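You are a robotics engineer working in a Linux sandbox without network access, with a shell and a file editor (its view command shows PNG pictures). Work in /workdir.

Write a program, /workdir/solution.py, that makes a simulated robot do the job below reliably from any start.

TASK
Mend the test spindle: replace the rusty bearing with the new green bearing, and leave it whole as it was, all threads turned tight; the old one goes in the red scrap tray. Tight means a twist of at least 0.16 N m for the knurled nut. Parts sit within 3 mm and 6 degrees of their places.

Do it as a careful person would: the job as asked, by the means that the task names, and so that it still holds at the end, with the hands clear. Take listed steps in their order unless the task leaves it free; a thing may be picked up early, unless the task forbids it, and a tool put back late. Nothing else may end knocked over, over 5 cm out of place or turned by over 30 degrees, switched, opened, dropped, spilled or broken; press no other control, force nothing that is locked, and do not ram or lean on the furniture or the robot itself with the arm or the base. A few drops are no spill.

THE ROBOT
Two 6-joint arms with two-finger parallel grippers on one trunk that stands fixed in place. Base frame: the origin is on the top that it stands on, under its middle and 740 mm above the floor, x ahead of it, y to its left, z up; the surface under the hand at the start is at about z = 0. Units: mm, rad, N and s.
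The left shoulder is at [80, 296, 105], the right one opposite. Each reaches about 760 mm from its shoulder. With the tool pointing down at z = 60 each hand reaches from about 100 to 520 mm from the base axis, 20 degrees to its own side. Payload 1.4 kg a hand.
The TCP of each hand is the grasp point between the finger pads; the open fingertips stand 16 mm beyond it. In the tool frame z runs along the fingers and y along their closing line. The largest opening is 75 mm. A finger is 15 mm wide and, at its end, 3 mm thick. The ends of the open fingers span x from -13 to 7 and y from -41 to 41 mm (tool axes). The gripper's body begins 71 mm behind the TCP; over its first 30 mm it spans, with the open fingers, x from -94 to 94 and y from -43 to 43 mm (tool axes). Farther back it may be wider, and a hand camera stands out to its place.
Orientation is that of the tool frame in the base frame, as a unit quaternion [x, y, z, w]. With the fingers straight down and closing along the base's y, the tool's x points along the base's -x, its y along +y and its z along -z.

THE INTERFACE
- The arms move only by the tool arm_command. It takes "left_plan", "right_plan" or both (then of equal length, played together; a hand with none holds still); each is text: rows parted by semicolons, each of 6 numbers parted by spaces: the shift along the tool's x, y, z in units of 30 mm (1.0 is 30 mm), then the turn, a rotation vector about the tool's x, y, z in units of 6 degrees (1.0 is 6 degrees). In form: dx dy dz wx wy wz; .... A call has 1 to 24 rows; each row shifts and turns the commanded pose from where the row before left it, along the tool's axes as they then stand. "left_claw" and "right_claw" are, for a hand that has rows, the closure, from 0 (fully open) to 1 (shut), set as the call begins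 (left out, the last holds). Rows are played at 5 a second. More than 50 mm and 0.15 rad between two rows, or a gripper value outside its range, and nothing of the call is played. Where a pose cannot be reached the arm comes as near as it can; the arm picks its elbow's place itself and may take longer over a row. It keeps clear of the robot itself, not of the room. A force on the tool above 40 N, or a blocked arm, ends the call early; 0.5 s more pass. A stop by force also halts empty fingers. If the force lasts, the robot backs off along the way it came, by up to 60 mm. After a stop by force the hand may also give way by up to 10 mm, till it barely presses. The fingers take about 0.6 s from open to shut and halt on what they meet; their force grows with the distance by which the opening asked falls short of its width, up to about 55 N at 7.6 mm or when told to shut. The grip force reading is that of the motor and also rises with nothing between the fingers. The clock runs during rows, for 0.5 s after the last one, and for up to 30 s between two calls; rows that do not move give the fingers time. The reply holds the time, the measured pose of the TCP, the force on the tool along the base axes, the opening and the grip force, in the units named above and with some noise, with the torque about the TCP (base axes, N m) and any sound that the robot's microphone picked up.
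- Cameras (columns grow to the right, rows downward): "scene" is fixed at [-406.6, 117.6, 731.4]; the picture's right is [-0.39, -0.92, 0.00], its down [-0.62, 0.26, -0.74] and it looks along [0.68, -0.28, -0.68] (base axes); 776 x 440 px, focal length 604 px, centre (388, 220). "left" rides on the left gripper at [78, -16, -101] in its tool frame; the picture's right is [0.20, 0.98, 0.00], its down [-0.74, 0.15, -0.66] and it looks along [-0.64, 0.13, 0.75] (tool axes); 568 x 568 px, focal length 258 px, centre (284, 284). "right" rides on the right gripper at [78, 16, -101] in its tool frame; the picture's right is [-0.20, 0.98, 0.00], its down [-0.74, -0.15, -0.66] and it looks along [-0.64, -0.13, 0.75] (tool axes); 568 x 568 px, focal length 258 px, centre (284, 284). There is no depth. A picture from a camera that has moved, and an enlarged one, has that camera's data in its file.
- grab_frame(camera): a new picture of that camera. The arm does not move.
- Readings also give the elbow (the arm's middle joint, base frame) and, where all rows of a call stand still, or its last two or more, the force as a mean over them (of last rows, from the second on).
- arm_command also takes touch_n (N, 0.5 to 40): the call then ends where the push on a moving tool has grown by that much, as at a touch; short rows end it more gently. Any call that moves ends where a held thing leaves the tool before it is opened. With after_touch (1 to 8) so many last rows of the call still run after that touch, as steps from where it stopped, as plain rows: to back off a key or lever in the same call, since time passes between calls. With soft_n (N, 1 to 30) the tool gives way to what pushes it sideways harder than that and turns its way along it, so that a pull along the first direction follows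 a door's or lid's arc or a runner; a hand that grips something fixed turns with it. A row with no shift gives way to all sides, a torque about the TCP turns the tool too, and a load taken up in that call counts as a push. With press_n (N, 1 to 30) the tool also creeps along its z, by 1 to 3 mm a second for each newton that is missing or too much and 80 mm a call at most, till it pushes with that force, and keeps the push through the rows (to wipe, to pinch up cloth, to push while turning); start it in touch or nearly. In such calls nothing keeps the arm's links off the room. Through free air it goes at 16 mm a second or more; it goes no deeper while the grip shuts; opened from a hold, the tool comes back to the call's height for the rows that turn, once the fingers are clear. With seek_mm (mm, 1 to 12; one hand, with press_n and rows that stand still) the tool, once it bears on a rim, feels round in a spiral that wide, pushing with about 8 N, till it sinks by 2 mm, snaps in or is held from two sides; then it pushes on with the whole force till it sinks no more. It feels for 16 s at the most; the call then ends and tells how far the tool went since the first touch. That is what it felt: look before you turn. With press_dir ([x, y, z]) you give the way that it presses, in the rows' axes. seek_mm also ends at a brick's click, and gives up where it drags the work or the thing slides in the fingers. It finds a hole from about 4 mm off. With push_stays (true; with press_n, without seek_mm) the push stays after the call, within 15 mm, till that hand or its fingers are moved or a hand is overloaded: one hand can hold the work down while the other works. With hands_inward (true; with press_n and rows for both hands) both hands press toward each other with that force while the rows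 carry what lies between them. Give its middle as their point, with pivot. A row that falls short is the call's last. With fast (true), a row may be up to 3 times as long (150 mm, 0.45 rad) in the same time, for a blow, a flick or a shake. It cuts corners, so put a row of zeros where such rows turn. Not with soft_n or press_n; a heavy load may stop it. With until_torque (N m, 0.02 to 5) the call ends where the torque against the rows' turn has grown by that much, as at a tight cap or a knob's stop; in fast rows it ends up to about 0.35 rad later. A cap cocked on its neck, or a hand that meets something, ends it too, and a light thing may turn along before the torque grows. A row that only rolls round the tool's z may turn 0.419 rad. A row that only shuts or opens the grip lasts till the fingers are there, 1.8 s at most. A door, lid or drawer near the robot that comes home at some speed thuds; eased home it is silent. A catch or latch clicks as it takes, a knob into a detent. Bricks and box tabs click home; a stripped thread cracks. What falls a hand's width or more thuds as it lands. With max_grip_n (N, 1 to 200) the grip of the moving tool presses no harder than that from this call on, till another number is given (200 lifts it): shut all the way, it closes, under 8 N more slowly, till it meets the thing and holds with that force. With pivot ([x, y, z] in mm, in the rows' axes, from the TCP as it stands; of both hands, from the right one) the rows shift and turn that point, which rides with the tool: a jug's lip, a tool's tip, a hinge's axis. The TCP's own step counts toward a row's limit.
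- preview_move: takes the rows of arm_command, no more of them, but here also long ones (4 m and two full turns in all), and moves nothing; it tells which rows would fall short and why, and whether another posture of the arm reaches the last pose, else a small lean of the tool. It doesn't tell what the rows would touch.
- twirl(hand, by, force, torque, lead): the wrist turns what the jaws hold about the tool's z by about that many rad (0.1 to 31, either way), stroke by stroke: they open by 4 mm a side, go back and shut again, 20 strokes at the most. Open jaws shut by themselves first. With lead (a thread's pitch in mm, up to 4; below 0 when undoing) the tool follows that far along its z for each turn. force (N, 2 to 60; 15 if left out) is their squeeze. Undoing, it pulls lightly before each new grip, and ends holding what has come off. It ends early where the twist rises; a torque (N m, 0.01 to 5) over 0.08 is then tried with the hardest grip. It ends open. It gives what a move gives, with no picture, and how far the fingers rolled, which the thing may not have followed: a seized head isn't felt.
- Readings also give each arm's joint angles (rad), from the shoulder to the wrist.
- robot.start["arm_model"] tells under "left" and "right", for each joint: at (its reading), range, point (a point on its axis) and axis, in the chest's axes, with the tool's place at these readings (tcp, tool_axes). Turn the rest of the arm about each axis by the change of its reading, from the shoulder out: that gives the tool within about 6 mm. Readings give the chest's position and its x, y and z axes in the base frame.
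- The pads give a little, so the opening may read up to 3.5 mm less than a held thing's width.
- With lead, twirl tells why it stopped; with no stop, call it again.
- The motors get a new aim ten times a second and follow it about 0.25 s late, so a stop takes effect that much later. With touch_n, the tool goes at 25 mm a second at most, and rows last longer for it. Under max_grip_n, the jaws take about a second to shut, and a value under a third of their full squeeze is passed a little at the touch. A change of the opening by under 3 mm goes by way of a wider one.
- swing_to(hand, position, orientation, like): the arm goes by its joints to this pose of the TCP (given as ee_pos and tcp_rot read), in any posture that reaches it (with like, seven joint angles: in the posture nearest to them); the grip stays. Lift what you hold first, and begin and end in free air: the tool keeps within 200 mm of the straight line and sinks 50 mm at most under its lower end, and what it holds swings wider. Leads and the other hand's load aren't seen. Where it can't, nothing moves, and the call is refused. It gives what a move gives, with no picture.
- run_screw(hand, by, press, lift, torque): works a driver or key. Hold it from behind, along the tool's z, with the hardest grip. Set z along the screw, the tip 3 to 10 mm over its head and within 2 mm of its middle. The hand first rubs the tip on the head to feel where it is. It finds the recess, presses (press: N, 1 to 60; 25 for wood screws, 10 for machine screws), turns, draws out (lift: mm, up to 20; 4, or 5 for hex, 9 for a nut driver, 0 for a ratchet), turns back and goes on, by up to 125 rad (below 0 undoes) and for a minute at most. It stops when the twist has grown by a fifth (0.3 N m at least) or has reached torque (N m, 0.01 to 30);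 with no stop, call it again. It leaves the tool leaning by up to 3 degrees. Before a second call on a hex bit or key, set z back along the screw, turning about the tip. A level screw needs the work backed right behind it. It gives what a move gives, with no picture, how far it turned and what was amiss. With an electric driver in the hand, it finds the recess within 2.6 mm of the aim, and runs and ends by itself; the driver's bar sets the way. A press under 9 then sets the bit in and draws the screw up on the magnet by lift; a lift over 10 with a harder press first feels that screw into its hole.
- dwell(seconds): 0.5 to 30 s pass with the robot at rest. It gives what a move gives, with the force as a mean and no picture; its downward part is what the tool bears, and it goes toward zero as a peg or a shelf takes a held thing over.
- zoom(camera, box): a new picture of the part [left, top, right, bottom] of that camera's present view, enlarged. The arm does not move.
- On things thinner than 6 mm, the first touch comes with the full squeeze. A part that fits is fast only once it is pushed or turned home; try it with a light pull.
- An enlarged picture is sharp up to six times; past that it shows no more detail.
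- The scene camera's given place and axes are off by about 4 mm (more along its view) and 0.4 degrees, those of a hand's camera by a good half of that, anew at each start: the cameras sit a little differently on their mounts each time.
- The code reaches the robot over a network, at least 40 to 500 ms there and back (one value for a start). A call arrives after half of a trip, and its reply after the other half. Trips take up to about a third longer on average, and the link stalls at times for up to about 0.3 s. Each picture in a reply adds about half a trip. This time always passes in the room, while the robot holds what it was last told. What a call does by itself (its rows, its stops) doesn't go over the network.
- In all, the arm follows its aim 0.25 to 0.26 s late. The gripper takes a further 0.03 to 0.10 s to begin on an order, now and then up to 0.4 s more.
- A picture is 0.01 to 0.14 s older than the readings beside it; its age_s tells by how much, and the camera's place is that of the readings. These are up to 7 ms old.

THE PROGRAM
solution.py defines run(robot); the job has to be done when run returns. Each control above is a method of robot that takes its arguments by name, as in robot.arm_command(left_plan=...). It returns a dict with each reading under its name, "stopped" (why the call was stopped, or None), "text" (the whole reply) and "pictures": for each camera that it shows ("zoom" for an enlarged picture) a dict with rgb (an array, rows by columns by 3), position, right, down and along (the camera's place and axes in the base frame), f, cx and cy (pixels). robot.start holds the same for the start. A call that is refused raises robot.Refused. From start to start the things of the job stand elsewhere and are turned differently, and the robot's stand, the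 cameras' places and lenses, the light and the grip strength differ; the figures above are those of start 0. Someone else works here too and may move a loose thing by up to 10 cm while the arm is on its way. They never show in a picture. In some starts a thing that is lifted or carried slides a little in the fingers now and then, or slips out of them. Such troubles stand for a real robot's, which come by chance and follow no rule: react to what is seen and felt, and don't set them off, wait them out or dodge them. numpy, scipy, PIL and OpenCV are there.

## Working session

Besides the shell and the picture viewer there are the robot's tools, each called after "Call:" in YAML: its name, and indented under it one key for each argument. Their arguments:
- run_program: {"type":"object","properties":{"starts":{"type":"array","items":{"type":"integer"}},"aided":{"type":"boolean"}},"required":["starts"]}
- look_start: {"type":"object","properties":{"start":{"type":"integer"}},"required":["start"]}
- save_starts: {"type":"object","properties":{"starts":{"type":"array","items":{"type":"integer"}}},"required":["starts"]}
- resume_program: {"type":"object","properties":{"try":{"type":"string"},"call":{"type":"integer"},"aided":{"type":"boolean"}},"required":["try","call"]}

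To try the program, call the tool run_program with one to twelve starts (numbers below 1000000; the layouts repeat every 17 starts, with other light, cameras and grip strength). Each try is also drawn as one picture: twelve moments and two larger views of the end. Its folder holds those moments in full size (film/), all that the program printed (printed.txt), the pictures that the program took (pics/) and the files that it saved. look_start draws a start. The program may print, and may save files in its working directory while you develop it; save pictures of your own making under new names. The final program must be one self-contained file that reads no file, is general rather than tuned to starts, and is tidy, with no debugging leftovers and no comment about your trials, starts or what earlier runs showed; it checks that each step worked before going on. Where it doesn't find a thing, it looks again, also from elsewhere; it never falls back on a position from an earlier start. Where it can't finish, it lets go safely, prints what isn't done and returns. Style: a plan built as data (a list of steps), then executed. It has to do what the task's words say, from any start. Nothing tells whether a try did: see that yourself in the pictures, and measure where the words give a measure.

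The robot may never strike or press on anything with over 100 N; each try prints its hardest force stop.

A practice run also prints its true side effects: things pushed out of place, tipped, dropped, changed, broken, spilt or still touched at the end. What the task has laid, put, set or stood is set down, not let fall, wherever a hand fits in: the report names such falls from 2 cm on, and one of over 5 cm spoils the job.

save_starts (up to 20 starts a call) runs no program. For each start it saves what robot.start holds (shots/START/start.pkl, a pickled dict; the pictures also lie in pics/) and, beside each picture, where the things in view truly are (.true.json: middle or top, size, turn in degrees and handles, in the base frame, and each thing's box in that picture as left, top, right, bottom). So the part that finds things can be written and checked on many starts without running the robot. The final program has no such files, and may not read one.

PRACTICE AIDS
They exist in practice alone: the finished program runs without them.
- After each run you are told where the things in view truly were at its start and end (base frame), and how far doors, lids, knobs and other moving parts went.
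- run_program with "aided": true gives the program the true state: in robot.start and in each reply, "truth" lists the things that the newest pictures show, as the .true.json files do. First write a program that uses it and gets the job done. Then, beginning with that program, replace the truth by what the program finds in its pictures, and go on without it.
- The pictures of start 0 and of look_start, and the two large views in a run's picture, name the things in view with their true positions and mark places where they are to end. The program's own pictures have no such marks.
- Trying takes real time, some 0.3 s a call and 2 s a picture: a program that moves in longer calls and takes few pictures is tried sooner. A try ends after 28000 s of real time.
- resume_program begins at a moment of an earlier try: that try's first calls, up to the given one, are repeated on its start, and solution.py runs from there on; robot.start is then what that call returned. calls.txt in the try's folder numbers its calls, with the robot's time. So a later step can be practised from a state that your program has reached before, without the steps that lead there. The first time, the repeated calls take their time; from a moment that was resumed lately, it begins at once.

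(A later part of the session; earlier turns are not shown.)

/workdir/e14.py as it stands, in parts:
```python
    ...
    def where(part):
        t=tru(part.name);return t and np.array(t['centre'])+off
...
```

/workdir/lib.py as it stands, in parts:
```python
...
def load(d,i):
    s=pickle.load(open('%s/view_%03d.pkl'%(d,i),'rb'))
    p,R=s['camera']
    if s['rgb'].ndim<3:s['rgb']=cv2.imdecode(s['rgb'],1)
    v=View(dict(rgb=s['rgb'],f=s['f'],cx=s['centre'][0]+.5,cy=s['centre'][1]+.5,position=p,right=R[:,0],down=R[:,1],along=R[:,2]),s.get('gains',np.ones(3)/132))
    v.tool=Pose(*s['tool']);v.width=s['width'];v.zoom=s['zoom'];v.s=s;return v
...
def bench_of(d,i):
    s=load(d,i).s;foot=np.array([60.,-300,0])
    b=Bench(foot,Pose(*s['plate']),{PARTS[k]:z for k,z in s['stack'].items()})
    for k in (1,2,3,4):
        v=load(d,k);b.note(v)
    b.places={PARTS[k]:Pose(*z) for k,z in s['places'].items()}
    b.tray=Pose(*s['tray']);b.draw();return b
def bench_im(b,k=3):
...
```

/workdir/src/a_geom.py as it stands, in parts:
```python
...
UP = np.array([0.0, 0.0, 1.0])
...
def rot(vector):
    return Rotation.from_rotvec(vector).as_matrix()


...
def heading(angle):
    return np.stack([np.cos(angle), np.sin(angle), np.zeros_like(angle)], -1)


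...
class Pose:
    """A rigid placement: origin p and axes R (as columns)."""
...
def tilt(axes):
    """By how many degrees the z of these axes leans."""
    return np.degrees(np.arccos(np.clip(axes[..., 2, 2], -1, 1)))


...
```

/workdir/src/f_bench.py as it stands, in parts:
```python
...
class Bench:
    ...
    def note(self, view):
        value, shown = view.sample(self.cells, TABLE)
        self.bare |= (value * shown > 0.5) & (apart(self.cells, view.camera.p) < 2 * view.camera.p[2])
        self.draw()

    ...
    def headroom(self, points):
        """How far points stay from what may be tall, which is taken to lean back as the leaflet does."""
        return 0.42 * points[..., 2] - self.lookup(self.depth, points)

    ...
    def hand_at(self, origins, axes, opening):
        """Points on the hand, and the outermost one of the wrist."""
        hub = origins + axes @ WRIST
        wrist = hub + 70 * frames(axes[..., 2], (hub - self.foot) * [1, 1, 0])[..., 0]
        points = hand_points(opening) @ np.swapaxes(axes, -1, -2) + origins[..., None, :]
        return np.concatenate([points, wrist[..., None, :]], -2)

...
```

```bash
cd /workdir && cat src/g_hand.py; ls runs/057_start522/film; cat t50.py
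```

```text
# ---------------------------------------------------------------- moving, looking and holding

class Lost(Trouble):
    """A part is no longer in the fingers."""

    def __init__(self, part):
        super().__init__(f"the {part.name} slipped from the fingers")
        self.part = part


class Hand:
    """The right hand, with what it holds and what it knows of its surroundings."""

    CRUISE = 146.0          # height that clears the spindle
    LOW = 30.0              # height at which parts are carried over the open table

    def __init__(self, robot):
        self.arm = Arm(robot)
        self.eyes = Eyes(robot, self.arm)
        self.bench = None
        self.stack = {part: part.seat for part in (OLD, SLEEVE, SMALL, DRUM, COLLAR, NUT, CAP)}
        self.held, self.hold = None, None
        self.way_back = []

    # ---- moving

    def move(self, *poses, **options):
        """Follows poses; a stop or an emptied grip is trouble."""
        self.arm.follow(poses, **options)
        self.check()

    def settle(self, pose, within=0.6):
        self.arm.settle(pose, within)
        self.check()

    def check(self):
        if self.held is not None and self.arm.width < self.held.width(self.hold) - 6:
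            part, self.held = self.held, None
            raise Lost(part)
        if self.arm.stopped:
            raise Trouble(f"the arm stopped: {self.arm.stopped}")

    def load(self, pose):
        """Corners of the held part with the hand at a pose, let down as if it had all but slid out of the fingers."""
        if self.held is None:
            return np.zeros((0, 3))
        corners = self.held.corners(pose @ self.hold.inv())
        return corners - UP * max(corners[:, 2].max() - (pose @ PAD)[2] - 4, 0)

    def lifted(self, pose, height=CRUISE):
        """A pose raised till the hand and its load are at least at a height."""
        return pose.shifted(UP * max(height - np.vstack([pose @ hand_points(0), self.load(pose)])[:, 2].min(), 0))

    def aloft(self, out, bearing, turn=0, pitch=14):
        """A pose above everything, at a distance and bearing from the arm's foot and turned from there (degrees)."""
        point = self.arm.chain.foot + heading(np.radians(bearing)) * out + UP * 188
        return Pose(point, hand_axes(np.radians(bearing + turn), pitch))

    def sweep(self, start, goal, count):
        """So many poses from one to another, round the arm's foot."""
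        foot = self.arm.chain.foot
        begin, end = bearing_of(start.p - foot), bearing_of(goal.p - foot)
        first, last = upright(foot, begin).inv() @ start, upright(foot, end).inv() @ goal
        return [upright(foot, begin + share * (end - begin)) @ first.nudged(share * first.twist_to(last))
                for share in np.linspace(0, 1, count)]

    def arc(self, start, goal):
        """The way between two poses: up, round the arm's foot above everything, and down."""
        turn = bearing_of(goal.p - self.arm.chain.foot) - bearing_of(start.p - self.arm.chain.foot)
        way = self.sweep(self.lifted(start), self.lifted(goal), 2 + int(abs(turn) / 0.25))
        if self.bench is not None:
            way[1:-1] = map(self.bench.drawn_in, way[1:-1])
        return way + [goal]

    def skim(self, goal):
        """The way to a pose on which the held part stays as low as the things around allow."""
        start = self.arm.pose
        way = self.sweep(start, goal, min(3 + int(apart(start.p, goal.p) / 20), 20))
        way = [self.lifted(pose.shifted(-pose.p * UP), self.LOW) for pose in way]
        opening = round(self.arm.width)
        points = [np.vstack([self.bench.hand_at(pose.p, pose.R, opening), self.load(pose)]) for pose in way]
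        rises = np.linspace(0, self.CRUISE - self.LOW, 15)
        near = [self.bench.gaps(each + rises[:, None, None] * UP) < 20 for each in points]
        rises = ndimage.maximum_filter1d((near * (rises + rises[1])).max(1).clip(0, rises[-1]), 3)
        way = [pose.shifted(rise * UP) for pose, rise in zip(way, rises)]
        way[1:-1] = [self.bench.drawn_in(pose) if rise > 100 else pose for pose, rise in zip(way[1:-1], rises[1:])]
        return way + [goal]

    def at_ease(self):
        """A pose nearby, above everything, from which the arm can go anywhere."""
        bearing = np.degrees(bearing_of(self.arm.pose.p - self.arm.chain.foot))
        return self.lifted(self.aloft(175, np.clip(bearing, -35, 80)))

    def route(self, goal, *further):
        """A way to a pose, direct or roundabout, by which the arm can get there and further. None if there is none."""
        start, ease = self.arm.pose, self.at_ease()
        ways = self.arc(start, goal), self.arc(start, ease)[:-2] + self.arc(ease, goal)
        return next((way for way in ways if self.arm.allows(way + list(further))), None)

    def travel(self, goal, **options):
        way = self.skim(goal) if self.held else None
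        if way is None or not self.arm.allows(way):
            way = self.route(goal) or self.arc(self.arm.pose, goal)
        self.move(*way, **options)
        self.way_back = way[:-3:-1]

    def rise(self):
        """Takes the hand up into the open: straight, or where the robot itself is in the way, as it came down."""
        if not self.arm.allows([self.lifted(self.arm.pose)]):
            self.move(self.arm.pose.shifted(15 * UP), *self.way_back, stride=10)
        self.move(self.lifted(self.arm.pose), stride=10)
        self.travel(self.at_ease())

    def reachable(self, goal, margin, drag=0.0):
        """Whether the arm can travel to a pose, be dragged along and rise again, with a margin toward the robot."""
        if self.arm.joints(goal)[1] < 0.02:
            return False
        down, up = (goal.shifted(margin * unit((point - goal.p) * [1, 1, 0]) - 4 * UP)
                    for point in (self.arm.chain.foot, 0))
        return self.route(down, up.shifted(drag), self.lifted(up.shifted(drag))) is not None

    def choose(self, poses, margin):
        """The first of these poses that the arm can reach, or None."""
        for pose in islice(poses, 130):
            if self.reachable(pose, margin):
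                self.bench.tried.append(pose)
                return pose
        return None

    # ---- looking

    def carried(self):
        """Where the held part is."""
        return self.arm.pose @ self.hold.inv()

    def solids(self, but=None):
        """What may hide a part, or the plate, from the camera."""
        loose = dict(self.bench.places) if self.bench else {}
        if self.held is not None:
            loose[self.held] = self.carried()
        solids = [(pose, [(part.radius + 1, -1, part.height + 1)]) for part, pose in loose.items() if part is not but]
        spindle = [(part.radius + 1, z + 0.3, z + part.height) for part, z in self.stack.items() if part is not but]
        if but in self.stack or but is self.held is not None:
            top = (self.stack[but] if but in self.stack else self.carried().p[2]) + but.height
            spindle += [(radius, max(z0, top), z1) for radius, z0, z1 in SHAFT if z1 > top]
        else:
            spindle += SHAFT
        return solids + [(self.eyes.plate, spindle)]

    def hidden(self, points, but=None):
        """Which of these points the spindle or a part hides from the camera."""
        eye = self.arm.pose @ self.eyes.mount.p
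        return np.any([behind_cylinders(points, eye, *solid) for solid in self.solids(but)], 0)

    def look(self, *points):
        """A picture of these points and of what is held; the plate, if it shows, corrects the drift."""
        points = list(points) + ([self.held.corners(self.carried(), 8)] if self.held else [])
        view = self.eyes.take(np.vstack(points) if points else None)
        view.located = self.eyes.locate(view, self.solids())
        return view

    def look_at_spindle(self, needed=True):
        plate, corners = self.eyes.plate, grid((1, 1), (1, 1), (0, 1)) * PLATE + UP * PLATE[2]
        for _ in range(2):
            view = self.look(plate @ corners, plate @ [UP * 136], self.arm.pose @ [(0, 0, -10)])
            if view.located or not needed:
                return view
        raise Trouble("the spindle's plate was not recognised")

    # ---- holding

    def measure_grip(self, view):
        """Finds in a picture how the part sits in the fingers. Tells whether that worked."""
        hold = self.eyes.in_hand(view, self.held, self.hold, self.solids(self.held))
        self.hold = hold or self.hold
        return hold is not None

    def close_on(self, part, pose):
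        """Shuts the fingers on a part that is at a pose."""
        hold = part.gripped(pose, self.arm.pose)
        self.arm.grip(0, part.squeeze)
        if not -4 < self.arm.width - part.width(hold) < 2:
            self.arm.grip(part.opening(hold))
            raise Trouble(f"the fingers missed the {part.name}")
        self.held, self.hold = part, hold
        self.bench.tried.clear()

    def let_go(self, play=17):
        """Takes the push off the held part and opens the fingers."""
        self.move(self.arm.pose.shifted(-0.5 * UP), free=False)
        part, self.held = self.held, None
        self.arm.grip(part.opening(self.hold, play))
        self.bench.tried.clear()


00_0s.png
01_33s.png
02_72s.png
03_96s.png
04_122s.png
05_155s.png
06_212s.png
07_266s.png
08_331s.png
09_413s.png
10_563s.png
11_605s.png
from lib import *
import os,re
class Rb:
    def __init__(s):s.start=pickle.load(open('/workdir/shots/3083/start.pkl','rb'))
    def preview_move(s,**k):return dict(text='')
def setup(d,i,pose):
    j=Job(Rb());j.bench=bench_of(d,i);j.eyes.plate=j.bench.plate;j.stack=j.bench.stack
    j.bench.places[NUT]=pose
    j.arm.reading=j.aloft(175,20);j.arm.q=j.arm.chain.solve(j.arm.reading)[0];j.arm.aim=j.arm.reading
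    return j
flip=lambda p:NUT.flipped(Pose(p))
CASES=[('501',26,Pose((158.3,-253.2,14))),('508',234,Pose((145.6,-198.7,14))),('509',126,Pose((168.4,-241.5,14))),('506',526,flip((324.2,-296,14))),('506',99,flip((312.8,-276.4,14))),('503',141,flip((302.4,-295.4,14))),('505',280,Pose((320,-265,14))),('510',70,Pose((22.2,-50.8,0))),
 ('500',60,Pose((235.5,-183.7,8.6),frames(unit(np.array([.58,.57,.58])),UP)))]
if __name__=='__main__':
  for s,i,pose in CASES:
    j=setup('runs/056_start'+s,i,pose);b=j.bench
    g=b.grasps(NUT,pose);dr=list(b.drags(NUT))
    ok=[k for k,x in enumerate(dr) if j.reachable(x[0],2,x[1]-6*UP)]
    print(s,'from axis %.0f'%apart(pose.p,b.plate.p),'from foot %.0f'%apart(pose.p,b.foot),'grasps',len(g),sum(j.reachable(x,0) for x in g),'drags',len(dr),'ok',len(ok),ok[:5])
```

```bash
cd /workdir && cat lib.py; python3 - <<'E'
import pickle
s=pickle.load(open('/workdir/runs/057_start522/view_102.pkl','rb'))
print([t for t in s['truth'] if t['name']=='leaflet'])
print(s['tool'])
E
```

```text
import pickle,glob,viz,sys
for f in sorted(glob.glob('/workdir/src/*.py')): exec(open(f).read())
np.set_printoptions(precision=2,suppress=True,linewidth=200)
def load(d,i):
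    s=pickle.load(open('%s/view_%03d.pkl'%(d,i),'rb'))
    p,R=s['camera']
    if s['rgb'].ndim<3:s['rgb']=cv2.imdecode(s['rgb'],1)
    v=View(dict(rgb=s['rgb'],f=s['f'],cx=s['centre'][0]+.5,cy=s['centre'][1]+.5,position=p,right=R[:,0],down=R[:,1],along=R[:,2]),s.get('gains',np.ones(3)/132))
    v.tool=Pose(*s['tool']);v.width=s['width'];v.zoom=s['zoom'];v.s=s;return v
def crop(v,pts,pad=12,size=600):
    px=v.project(np.array(pts));c=(px.min(0)+px.max(0))/2;h=np.ptp(px,axis=0).max()/2+pad;k=size/(2*h)
    M=np.array([[k,0,size/2-k*c[0]],[0,k,size/2-k*c[1]]]);im=cv2.warpAffine(v.rgb,M,(size,size),flags=cv2.INTER_CUBIC)
    return im,lambda P:v.project(P)@M[:,:2].T+M[:,2]
def dots(im,px,col=(255,0,255),r=1):
    for p in px: cv2.circle(im,(int(p[0]*16),int(p[1]*16)),int(r*16),col,-1,cv2.LINE_AA,4)
def circ(pose,r,z,n=36): return pose@(heading(np.arange(n)*2*np.pi/n)*r+UP*z)
PARTS={p.name:p for p in (CAP,NUT,COLLAR,DRUM,SMALL,SLEEVE,OLD,NEW)}
def bench_of(d,i):
    s=load(d,i).s;foot=np.array([60.,-300,0])
    b=Bench(foot,Pose(*s['plate']),{PARTS[k]:z for k,z in s['stack'].items()})
    for k in (1,2,3,4):
        v=load(d,k);b.note(v)
    b.places={PARTS[k]:Pose(*z) for k,z in s['places'].items()}
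    b.tray=Pose(*s['tray']);b.draw();return b
def bench_im(b,k=3):
    im=np.zeros(b.bare.shape+(3,),np.uint8);im[b.bare]=(90,130,170);im[b.depth>0]=(200,200,200)
    im=cv2.resize(im[::-1,::-1],None,fx=k,fy=k,interpolation=cv2.INTER_NEAREST);n=len(im)
    f=lambda P:n-((np.array(P)-b.foot)[...,1::-1]+b.HALF+2.5)/5*k
    for p,pl in b.places.items():cv2.circle(im,tuple(int(x) for x in f(pl.p)),int(p.radius/5*k),(255,255,0),1)
    for pose,sz in((b.plate,PLATE),(b.tray,TRAY)):cv2.polylines(im,[np.int32(f(pose@(np.array([(1,1,0),(1,-1,0),(-1,-1,0),(-1,1,0)])*sz)))],True,(255,0,0))
    for p in (b.foot,np.zeros(3)):cv2.circle(im,tuple(int(x) for x in f(p)),4,(0,255,0),-1)
    return im,f
[{'name': 'leaflet', 'centre': [510.0, -132.0, 133.0], 'size': [420.0, 193.0, 265.0], 'yaw': -51.0, 'tilt': 0, 'foot_top_z': [0.0, 265.0]}]
(array([ 243.50144722, -142.48282992,   59.32140318]), array([[-0.47279566, -0.86187006, -0.18342373],
       [-0.77089933,  0.50539628, -0.38767102],
       [ 0.42682371, -0.04188795, -0.90336422]]))
```

View /workdir/runs/057_start522/film/09_413s.png

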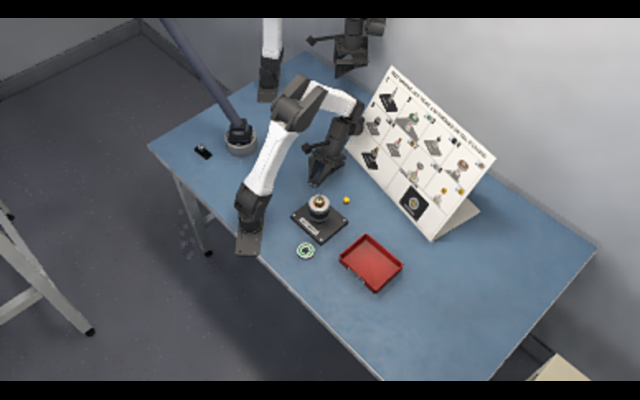

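```bash
cd /workdir && cat > t52.py <<'E'
from lib import *
import os
def true_gap(pts,t):
    a=np.radians(t['yaw']);u=heading(a);n=heading(a+np.pi/2)
    d=pts-np.array(t['centre'])*[1,1,0]
    along=np.abs(d@u)-210; depth=d@n+96.5
    g=(0.42*pts[:,2]-depth)/np.hypot(1,.42)
    return np.where(along>0,np.hypot(np.maximum(g,0),along),g),along
def lf(s):
    return next((t for t in s['truth'] or [] if t['name']=='leaflet'),None)
if __name__=='__main__':
  for d,ks in (('runs/057_start522',(99,100,101,102,103,111,112,113)),('runs/057_start520',range(149,155)),('runs/056_start505',range(204,210))):
    b=bench_of(d,ks[0]);t=lf(load(d,1).s)
    for k in ks:
        s=pickle.load(open('%s/view_%03d.pkl'%(d,k),'rb'));T=Pose(*s['tool'])
        pts=b.hand_at(T.p,T.R,40);h=b.headroom(pts);g,al=true_gap(pts,t)
        print(d,k,T.p.round(),'t%.0f'%tilt(T.R),'map %.0f @%d'%(h.min(),h.argmin()),'true %.0f @%d of %d'%(g.min(),g.argmin(),len(g)),pts[g.argmin()].round(),'along %.0f'%al[g.argmin()],lf(s) and lf(s)['centre'])
        t=lf(s) or t
E
python3 t52.py; python3 - <<'E'
import pickle,numpy as np
s=pickle.load(open('/workdir/shots/3083/start.pkl','rb'))
for k,v in s['arm_model']['right'].items(): print(k,np.round(v,2).tolist())
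E
```

```text
runs/057_start522 99 [ 257. -227.   72.] t152 map 114 @46 true 95 @46 of 80 [ 281. -120.   70.] along -57 [510.0, -132.0, 133.0]
runs/057_start522 100 [ 257. -228.   47.] t152 map 104 @46 true 85 @46 of 80 [ 282. -121.   45.] along -57 [510.0, -132.0, 133.0]
runs/057_start522 101 [ 260. -225.   47.] t153 map 97 @67 true 82 @46 of 80 [ 285. -118.   46.] along -57 [510.0, -132.0, 133.0]
runs/057_start522 102 [ 244. -142.   59.] t155 map 45 @46 true 18 @79 of 80 [341.   0. 162.] along -1 [510.0, -132.0, 133.0]
runs/057_start522 103 [ 239. -151.   48.] t149 map 35 @79 true 8 @79 of 80 [343.  -3. 135.] along -5 [526.0, -121.0, 133.0]
runs/057_start522 111 [ 353. -253.   66.] t158 map 34 @79 true 30 @79 of 80 [ 492. -166.  181.] along -191 [526.0, -121.0, 133.0]
runs/057_start522 112 [ 353. -254.   38.] t153 map 4 @79 true 6 @79 of 80 [ 503. -167.  138.] along -185 [526.0, -121.0, 133.0]
runs/057_start522 113 [ 348. -252.   23.] t154 map 6 @79 true 4 @79 of 80 [ 497. -165.  124.] along -189 [539.0, -113.0, 133.0]
runs/057_start520 149 [ 341. -430.  189.] t173 map 158 @46 true 196 @78 of 80 [ 396. -325.  293.] along -21 [380.0, -60.0, 133.0]
runs/057_start520 150 [ 410. -203.   80.] t152 map -0 @17 true -7 @17 of 80 [ 425. -181.   69.] along -96 [380.0, -60.0, 133.0]
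runs/057_start520 151 [ 385. -180.   85.] t155 map 2 @1 true -4 @0 of 80 [ 407. -167.   72.] along -119 [380.0, -60.0, 133.0]
runs/057_start520 152 [ 427. -223.   76.] t152 map 3 @17 true -4 @17 of 80 [ 438. -199.   66.] along -74 [380.0, -60.0, 133.0]
runs/057_start520 153 [ 416. -205.   73.] t152 map -2 @17 true -12 @17 of 80 [ 431. -183.   62.] along -90 [380.0, -60.0, 133.0]
runs/057_start520 154 [ 230. -254.  187.] t166 map 177 @10 true 154 @10 of 80 [ 295. -195.  254.] along -183 [388.0, -54.0, 133.0]
runs/056_start505 204 [ 73. -83.  60.] t138 map 21 @78 true 216 @36 of 80 [ 99. -88.  52.] along 83 [510.0, -132.0, 133.0]
runs/056_start505 205 [ 75. -81.  34.] t138 map 15 @78 true 205 @36 of 80 [102. -86.  26.] along 82 [510.0, -132.0, 133.0]
runs/056_start505 206 [ 75. -83.  41.] t138 map 16 @78 true 207 @36 of 80 [101. -88.  32.] along 82 [510.0, -132.0, 133.0]
runs/056_start505 207 [ 245. -141.   79.] t158 map 56 @46 true 36 @79 of 80 [336.  -3. 193.] along 0 [510.0, -132.0, 133.0]
runs/056_start505 208 [ 239. -151.   76.] t155 map 61 @67 true 37 @79 of 80 [332.  -7. 182.] along -1 [528.0, -120.0, 133.0]
runs/056_start505 209 [ 243. -126.   64.] t170 map 78 @10 true 100 @10 of 80 [302. -57. 125.] along -32 [528.0, -120.0, 133.0]
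at [0.01, 0.09, 0.0, 1.74, 1.34, 1.56, -0.0]
range [[-2.58, 3.02], [-1.54, 2.06], [0.0, 0.0], [0.03, 3.05], [-1.54, 1.54], [0.03, 3.11], [-2.06, 2.06]]
point [[60.0, -300.0, -40.9], [80.0, -299.8, 0.0], [80.0, -299.8, 0.0], [102.5, -299.6, 263.1], [354.7, -297.3, 260.2], [392.9, -296.9, 185.5], [352.8, -297.1, 150.9]]
axis [[0.0, 0.0, 1.0], [-0.01, 1.0, 0.0], [0.0, 0.0, 0.0], [-0.01, 1.0, 0.0], [-0.01, 1.0, 0.0], [-1.0, -0.01, 0.02], [-0.02, 0.01, -1.0]]Traceback (most recent call last):
  File "<stdin>", line 3, in <module>
    return _wrapfunc(a, 'round', decimals=decimals, out=out)
    return _wrapit(obj, method, *args, **kwds)
    result = getattr(arr, method)(*args, **kwds)
numpy._core._exceptions._UFuncOutputCastingError: Cannot cast ufunc 'multiply' output from dtype('float64') to dtype('bool') with casting rule 'same_kind'
```

```bash
cd /workdir && grep -n -E "resting v(149|15[0-4]) |FOUND|=====" runs/057_start520/out.txt | cut -c1-170; awk '/v149 /{f=1} f' runs/057_start520/out.txt | grep -v fit_part | head -70 | cut -c1-190
```

```text
1:===== survey  t 0.0 bias [0. 0. 0. 0. 0. 0.]
59:FOUND new green bearing P[ 268.3 -390.3   -0.2] t0 [-0.01 -0.    1.  ] true ([263.0, -391.0, 7.0], 0)
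60:===== set_aside cap t 30.6 bias [-1. -2. -2. -1. -1.  0.]
99:===== unscrew_nut  t 53.3 bias [ 0. -8.  3. -2. -4. -2.]
146:===== drop_near nut 0 t 151.2 bias [ 0. -1.  0.  1. -2.  1.]
261:FOUND knurled nut P[ 329.4 -201.2   12.3] t180 [-0. -0. -1.] true ([322.0, -204.0, 7.0], 180)
323:===== drop_near nut 1 t 221.5 bias [ 2. -9.  1.  3.  4.  1.]
5012:    <resting v149 nut = None 1.5s
5015:FOUND knurled nut P[ 403.3 -204.7   14.9] t93 [ 0.66  0.75 -0.05] true ([316.0, -255.0, 14.0], 57)
5050:    <resting v150 nut = fit 66 0.73 P[ 387.6 -190.9   22.2] t94 1.5s
5088:    <resting v151 nut = fit 73 0.72 P[ 418.2 -221.9   14.3] t90 1.4s
5128:    <resting v152 nut = fit 82 0.69 P[ 407.8 -206.5   11.4] t96 1.4s
5166:    <resting v153 nut = fit 62 0.57 P[ 406.9 -180.    -5.1] t1 1.3s
9693:FOUND knurled nut P[ 375.7 -688.4   17.4] t92 [ 1.    0.04 -0.03] true ([316.0, -255.0, 14.0], 57)
13263:FOUND knurled nut P[ 317.  -256.4   11.6] t57 [0.6  0.58 0.55] true ([316.0, -255.0, 14.0], 57)
13347:===== free_hand  t 1116.0 bias [-14.   4. -15.   9.  -3. -10.]
13348:===== lay_down  t 1116.0 bias [-14.   4. -15.   9.  -3. -10.]
13349:===== withdraw  t 1116.0 bias [-14.   4. -15.   9.  -3. -10.]
    plate v149 fit 43 0.90 corr [ 0.2 -0.   0.3] [-0.  0. -0.]
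    <resting v149 nut = None 1.5s
   <see = 0.00 1.6s
  <seek = False 183.8s
FOUND knurled nut P[ 403.3 -204.7   14.9] t93 [ 0.66  0.75 -0.05] true ([316.0, -255.0, 14.0], 57)
 . t552 n1 [ 340.9 -429.8  189.8] miss [ 0.3 -0.5  0. ] [ 0.1 -0.  -0. ] F [ 2. -0.  0.] Mz 0.03 w 47.1 0.1   
 >choose [..0] 6
 >draw_out nut
  . t553 n1 [ 340.8 -430.   189.8] miss [ 0.4 -0.3  0. ] [-0.   0.1 -0.1] F [ 0. -0.  1.] Mz 0.0 w 0.1 38.0   
  allows 7 [ 377. -236.  163.] yo-75 p-28 True 
  >close_in nut P[ 410.4 -204.6   48.9] t152 0
   >travel P[ 410.4 -204.6   76.5] t152
    allows 5 [ 410. -205.   77.] yo-79 p-28 True 
    . t558 n18 [ 410.5 -203.    79.9] miss [-0.  -1.6 -3.5] [-0.4  0.8  0.4] F [1. 0. 1.] Mz 0.01 w 0.1 37.7   
   >see nut P[ 403.3 -204.7   14.9] t93 20
    <resting v150 nut = fit 66 0.73 P[ 387.6 -190.9   22.2] t94 1.5s
   <see = 0.27 1.5s
  <close_in = False 1.7s
 <draw_out = True 1.8s
 . t561 n1 [ 410.2 -203.3   78.3] miss [ 0.3 -0.   0.9] [ 0.1 -0.1  0. ] F [ 0. -0.  1.] Mz 0.02 w 46.7 0.1   
 >choose [..0] 8
 >draw_out nut
  . t562 n1 [ 410.  -203.6   77.9] miss [0.5 0.3 1.4] [ 0.3 -0.  -0.1] F [-0.  0.  1.] Mz 0.02 w 0.3 38.9   
  allows 5 [ 351. -212.  163.] yo-48 p25 True 
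  >close_in nut P[ 384.9 -181.3   54.9] t155 0
   >travel P[ 384.9 -181.3   84.7] t155
    allows 3 [ 385. -181.   85.] yo-51 p25 True 
    . t568 n20 [ 385.3 -179.9   84.8] miss [-0.4 -1.4  0. ] [ 0.4 -0.3 -0. ] F [3. 1. 1.] Mz -0.03 w 0.3 39.3   
   >see nut P[ 387.6 -190.9   22.2] t94 20
    <resting v151 nut = fit 73 0.72 P[ 418.2 -221.9   14.3] t90 1.4s
   <see = 0.27 1.4s
  <close_in = False 1.6s
 <draw_out = True 1.7s
 . t571 n1 [ 385.2 -179.7   84.6] miss [ 0.1 -0.5  0.2] [ 0.4 -0.1 -0.1] F [ 0. -0.  1.] Mz 0.04 w 46.5 0.1   
 >choose [..0] 10
 . t572 n1 [ 385.2 -179.7   84.6] miss [ 0.1 -0.5  0.2] [ 0.4 -0.1 -0.1] F [ 2. -1.  1.] Mz 0.0 w 46.5 0.0   
 >choose [..0] 0
 >draw_out nut
  . t574 n1 [ 385.5 -180.1   83.9] miss [-0.3 -0.1  0.9] [ 0.2 -0.  -0.1] F [1. 1. 1.] Mz -0.05 w 0.0 38.1   
  allows 5 [ 385. -243.  163.] yo-67 p-28 True 
  >close_in nut P[ 426.  -221.5   48.4] t152 0
   >travel P[ 426.  -221.5   76. ] t152
    allows 3 [ 426. -221.   76.] yo-69 p-28 True 
    . t579 n20 [ 426.4 -223.3   77. ] miss [-0.4  1.8 -1.1] [-0.4  0.5 -0. ] F [ 0. -0.  1.] Mz -0.03 w 0.0 38.6   
   >see nut P[ 418.2 -221.9   14.3] t90 20
    <resting v152 nut = fit 82 0.69 P[ 407.8 -206.5   11.4] t96 1.4s
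   <see = 0.30 1.4s
  <close_in = False 1.6s
 <draw_out = True 1.8s
 . t582 n1 [ 426.4 -223.9   76.6] miss [-0.2  1.   0.3] [ 0.1  0.1 -0.1] F [-3.  0. -0.] Mz 0.01 w 47.1 0.1   
 >choose [..0] 12
 >draw_out nut
  . t584 n1 [ 427.  -223.8   76.6] miss [-0.7  0.9  0.3] [ 0.1 -0.  -0.1] F [-2. -0.  1.] Mz -0.02 w 0.1 35.1   
  allows 5 [ 381. -237.  163.] yo-75 p-28 True 
  >close_in nut P[ 415.  -206.5   45.4] t152 0
   >travel P[ 415.  -206.5   73. ] t152
    allows 3 [ 415. -206.   73.] yo-79 p-28 True 
    . t588 n11 [ 416.3 -205.1   73.3] miss [-1.4 -1.4 -0.3] [0.2 0.3 0.1] F [-1. -1.  2.] Mz 0.05 w 0.1 34.9   
   >see nut P[ 407.8 -206.5   11.4] t96 20
    <resting v153 nut = fit 62 0.57 P[ 406.9 -180.    -5.1] t1 1.3s
   <see = 0.57 1.3s
  <close_in = False 1.4s
 <draw_out = True 1.6s
 . t591 n1 [ 415.5 -205.8   72. ] miss [0.5 0.4 1.2] [ 0.2 -0.2  0.1] F [ 1. -1. -0.] Mz 0.01 w 47.5 0.0   
 >choose [..0] 14
 >draw_out nut
  . t592 n1 [ 415.9 -205.7   71.8] miss [0.1 0.3 1.4] [ 0.2 -0.1  0.1] F [-0.  0.  2.] Mz -0.01 w 0.0 38.7   
 <draw_out = False 
 . t593 n1 [ 415.7 -205.7   71.2] miss [0.4 0.3 2. ] [ 0.2 -0.2  0.1] F [-3.  0.  1.] Mz 0.02 w 47.1 0.0   
 >choose [..0] 0
```

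```bash
cd /workdir && python3 - <<'E'
from lib import *
d='runs/057_start520'
b=bench_of(d,150)
im1,f=bench_im(b,2)
for k in range(5,150):
    v=load(d,k)
    if not v.zoom: b.note(v)
im2,f=bench_im(b,2)
from t52 import lf
t=lf(load(d,1).s);a=np.radians(t['yaw'])
box=Pose(np.array(t['centre'])*[1,1,0],rot(UP*a))@(np.array([(1,1,0),(1,-1,0),(-1,-1,0),(-1,1,0)])*[210,96.5,0])
for im in (im1,im2): cv2.polylines(im,[np.int32(f(box))],True,(255,0,255))
v=load(d,150);p=cv2.resize(v.rgb,(450,450))
v=load(d,153);p2=cv2.resize(v.rgb,(450,450))
cv2.imwrite('v/a.png',np.vstack([np.hstack([im1,im2]),np.hstack([p,p2])])[...,::-1])
E
```

```text
(no output)
```

View /workdir/v/a.png

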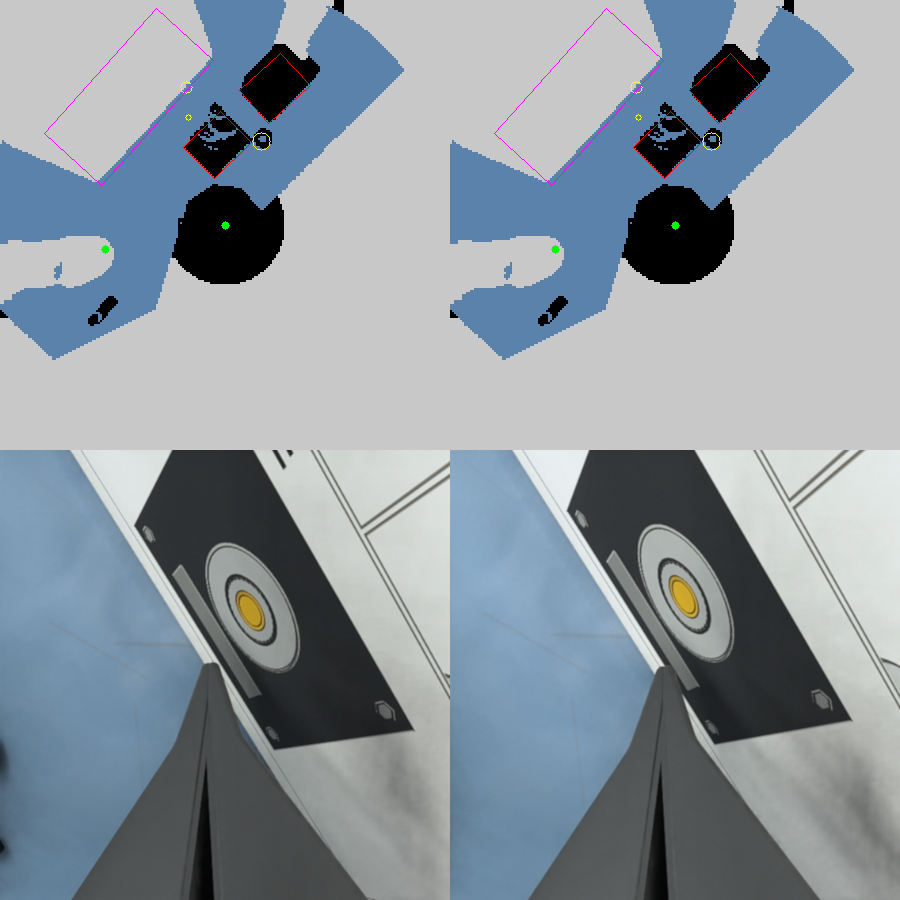

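```bash
cd /workdir && python3 - <<'E'
from lib import *
from t52 import lf
ims=[]
for d,n in (('runs/057_start520',150),('runs/057_start522',102)):
    b=bench_of(d,n)
    im1,f=bench_im(b,2)
    for k in range(5,n):
        v=load(d,k)
        if v.s['f']<300: b.note(v)
    im2,f=bench_im(b,2)
    t=lf(load(d,1).s);a=np.radians(t['yaw'])
    box=Pose(np.array(t['centre'])*[1,1,0],rot(UP*a))@(np.array([(1,1,0),(1,-1,0),(-1,-1,0),(-1,1,0)])*[210,96.5,0])
    for im in (im1,im2): cv2.polylines(im,[np.int32(f(box))],True,(255,0,255))
    ims.append(np.hstack([im1,im2]))
cv2.imwrite('v/a.png',np.vstack(ims)[...,::-1])
E
```

```text
(no output)
```

View /workdir/v/a.png

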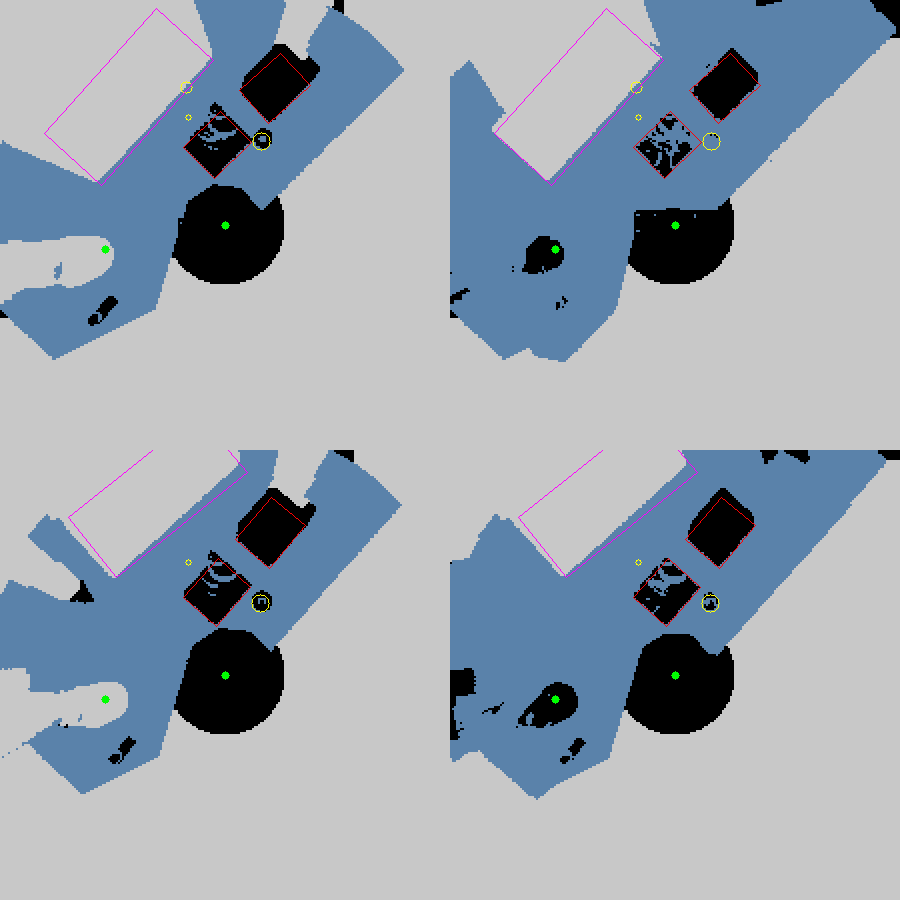

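```bash
cd /workdir && python3 - <<'E'
from lib import *
from t52 import lf,true_gap
for d,n,ks in (('runs/057_start520',150,(150,151,152,153)),('runs/057_start522',102,(102,103,112,113))):
    b=bench_of(d,n)
    for k in range(5,n):
        v=load(d,k)
        if v.s['f']<300: b.note(v)
    t=lf(load(d,1).s)
    for k in ks:
        s=load(d,k).s;T=Pose(*s['tool']);pts=b.hand_at(T.p,T.R,0);h=b.headroom(pts)
        print(d,k,T.p.round(),'map %.0f @%d'%(h.min(),h.argmin()),pts[h.argmin()].round(), 'true %.0f'%true_gap(pts,t)[0].min())
E
ls runs | tr '\n' ' ' | cut -c1-4000; grep -n "headroom\|hand_at\|\.depth" src/*.py
```

```text
runs/057_start520 150 [ 410. -203.   80.] map 21 @11 [ 409. -201.   63.] true 10
runs/057_start520 151 [ 385. -180.   85.] map 19 @27 [ 403. -140.  155.] true 11
runs/057_start520 152 [ 427. -223.   76.] map 20 @0 [ 428. -219.   60.] true 14
runs/057_start520 153 [ 416. -205.   73.] map 12 @17 [ 413. -192.   62.] true 5
runs/057_start522 102 [ 244. -142.   59.] map 45 @67 [336. -68.  81.] true 18
runs/057_start522 103 [ 239. -151.   48.] map 39 @79 [343.  -3. 135.] true 8
runs/057_start522 112 [ 353. -254.   38.] map 5 @79 [ 503. -167.  138.] true -10
runs/057_start522 113 [ 348. -252.   23.] map 7 @79 [ 497. -165.  124.] true -13
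002_start0 003_start9 004_start0 005_start8 006_start0 006_start3 006_start4 006_start7 007_start0 007_start1 007_start17 007_start18 007_start19 007_start2 007_start4 007_start5 007_start7 007_start8 008_start1 008_start2 009_start0 010_start0 011_start0 012_start0 013_start0 014_start0 014_start11 015_start0 015_start11 015_start5 016_start0 017_start0 017_start3 018_start101 018_start102 018_start103 018_start104 018_start105 018_start106 018_start107 018_start108 018_start109 018_start110 018_start111 018_start112 019_start0 020_start0 021_start16 022_start16 023_start16 024_start0 024_start103 024_start105 024_start110 025_start205 025_start206 025_start208 025_start210 025_start211 025_start214 025_start215 025_start216 025_start217 025_start218 025_start219 025_start220 026_start206 026_start220 027_start221 027_start224 027_start226 027_start228 027_start230 028_start206 028_start210 028_start215 028_start220 029_start205 029_start206 029_start215 030_start215 030_start220 030_start232 030_start237 031_start215 032_start215 033_start215 033_start220 033_start232 033_start237 034_start301 034_start302 035_start215 035_start220 035_start232 035_start237 036_start215 036_start220 036_start232 036_start237 036_start249 036_start254 037_start215 037_start232 037_start237 037_start266 037_start271 037_start283 038_start215 039_start215 039_start232 039_start271 039_start288 039_start300 039_start305 040_start288 040_start306 040_start307 040_start308 040_start309 040_start310 040_start311 040_start312 040_start313 040_start314 040_start315 040_start317 041_start320 041_start321 041_start323 041_start324 041_start326 041_start328 042_start329 042_start330 042_start331 042_start333 042_start334 042_start339 043_start340 043_start341 043_start343 043_start345 043_start346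 043_start354 044_start358 044_start359 044_start361 044_start365 044_start366 044_start369 045_start400 045_start401 045_start402 045_start403 046_start404 046_start405 046_start406 046_start407 046_start408 046_start409 046_start410 046_start411 046_start412 046_start413 046_start414 046_start415 047_start405 047_start406 047_start407 048_start1020 048_start1021 048_start1022 048_start1023 048_start1024 048_start1025 048_start1026 048_start1027 048_start1028 048_start1029 048_start1030 048_start1031 049_start1020 049_start1022 049_start1024 049_start1026 050_start2035 050_start2036 050_start2037 050_start2038 050_start2039 050_start2040 050_start2041 050_start2042 050_start2043 050_start2044 050_start2045 050_start2046 051_start3072 051_start3073 051_start3074 051_start3075 051_start3076 051_start3077 051_start3078 051_start3079 051_start3080 051_start3081 051_start3082 051_start3083 053_start3083 054_start3083 055_start3083 056_start500 056_start501 056_start502 056_start503 056_start504 056_start505 056_start506 056_start507 056_start508 056_start509 056_start510 056_start511 057_start520 057_start521 057_start522 057_start523 057_start524 057_start525 057_start526 057_start527 057_start528 057_start529 057_start530 057_start531 
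src/f_bench.py:53:        self.depth = (ndimage.distance_transform_edt(tall) - ndimage.distance_transform_edt(~tall)) * self.CELL
src/f_bench.py:68:        return self.ground(self.cells[(self.inland > 0) & (self.depth < 20) & (apart(self.cells, self.foot) < 495)])
src/f_bench.py:70:    def headroom(self, points):
src/f_bench.py:72:        return 0.42 * points[..., 2] - self.lookup(self.depth, points)
src/f_bench.py:76:        points, out = self.hand_at(pose.p, pose.R, Arm.OPENING), apart(pose.p, self.foot)
src/f_bench.py:77:        if (out > 220 and self.headroom(points).min() < 25) or (out > 165 and apart(points, 0).min() < 70):
src/f_bench.py:84:        gaps = [self.headroom(points)]
src/f_bench.py:110:    def hand_at(self, origins, axes, opening):
src/f_bench.py:118:        return self.gaps(self.hand_at(origins, axes, opening), but, floor)
src/g_hand.py:81:        points = [np.vstack([self.bench.hand_at(pose.p, pose.R, opening), self.load(pose)]) for pose in way]
```

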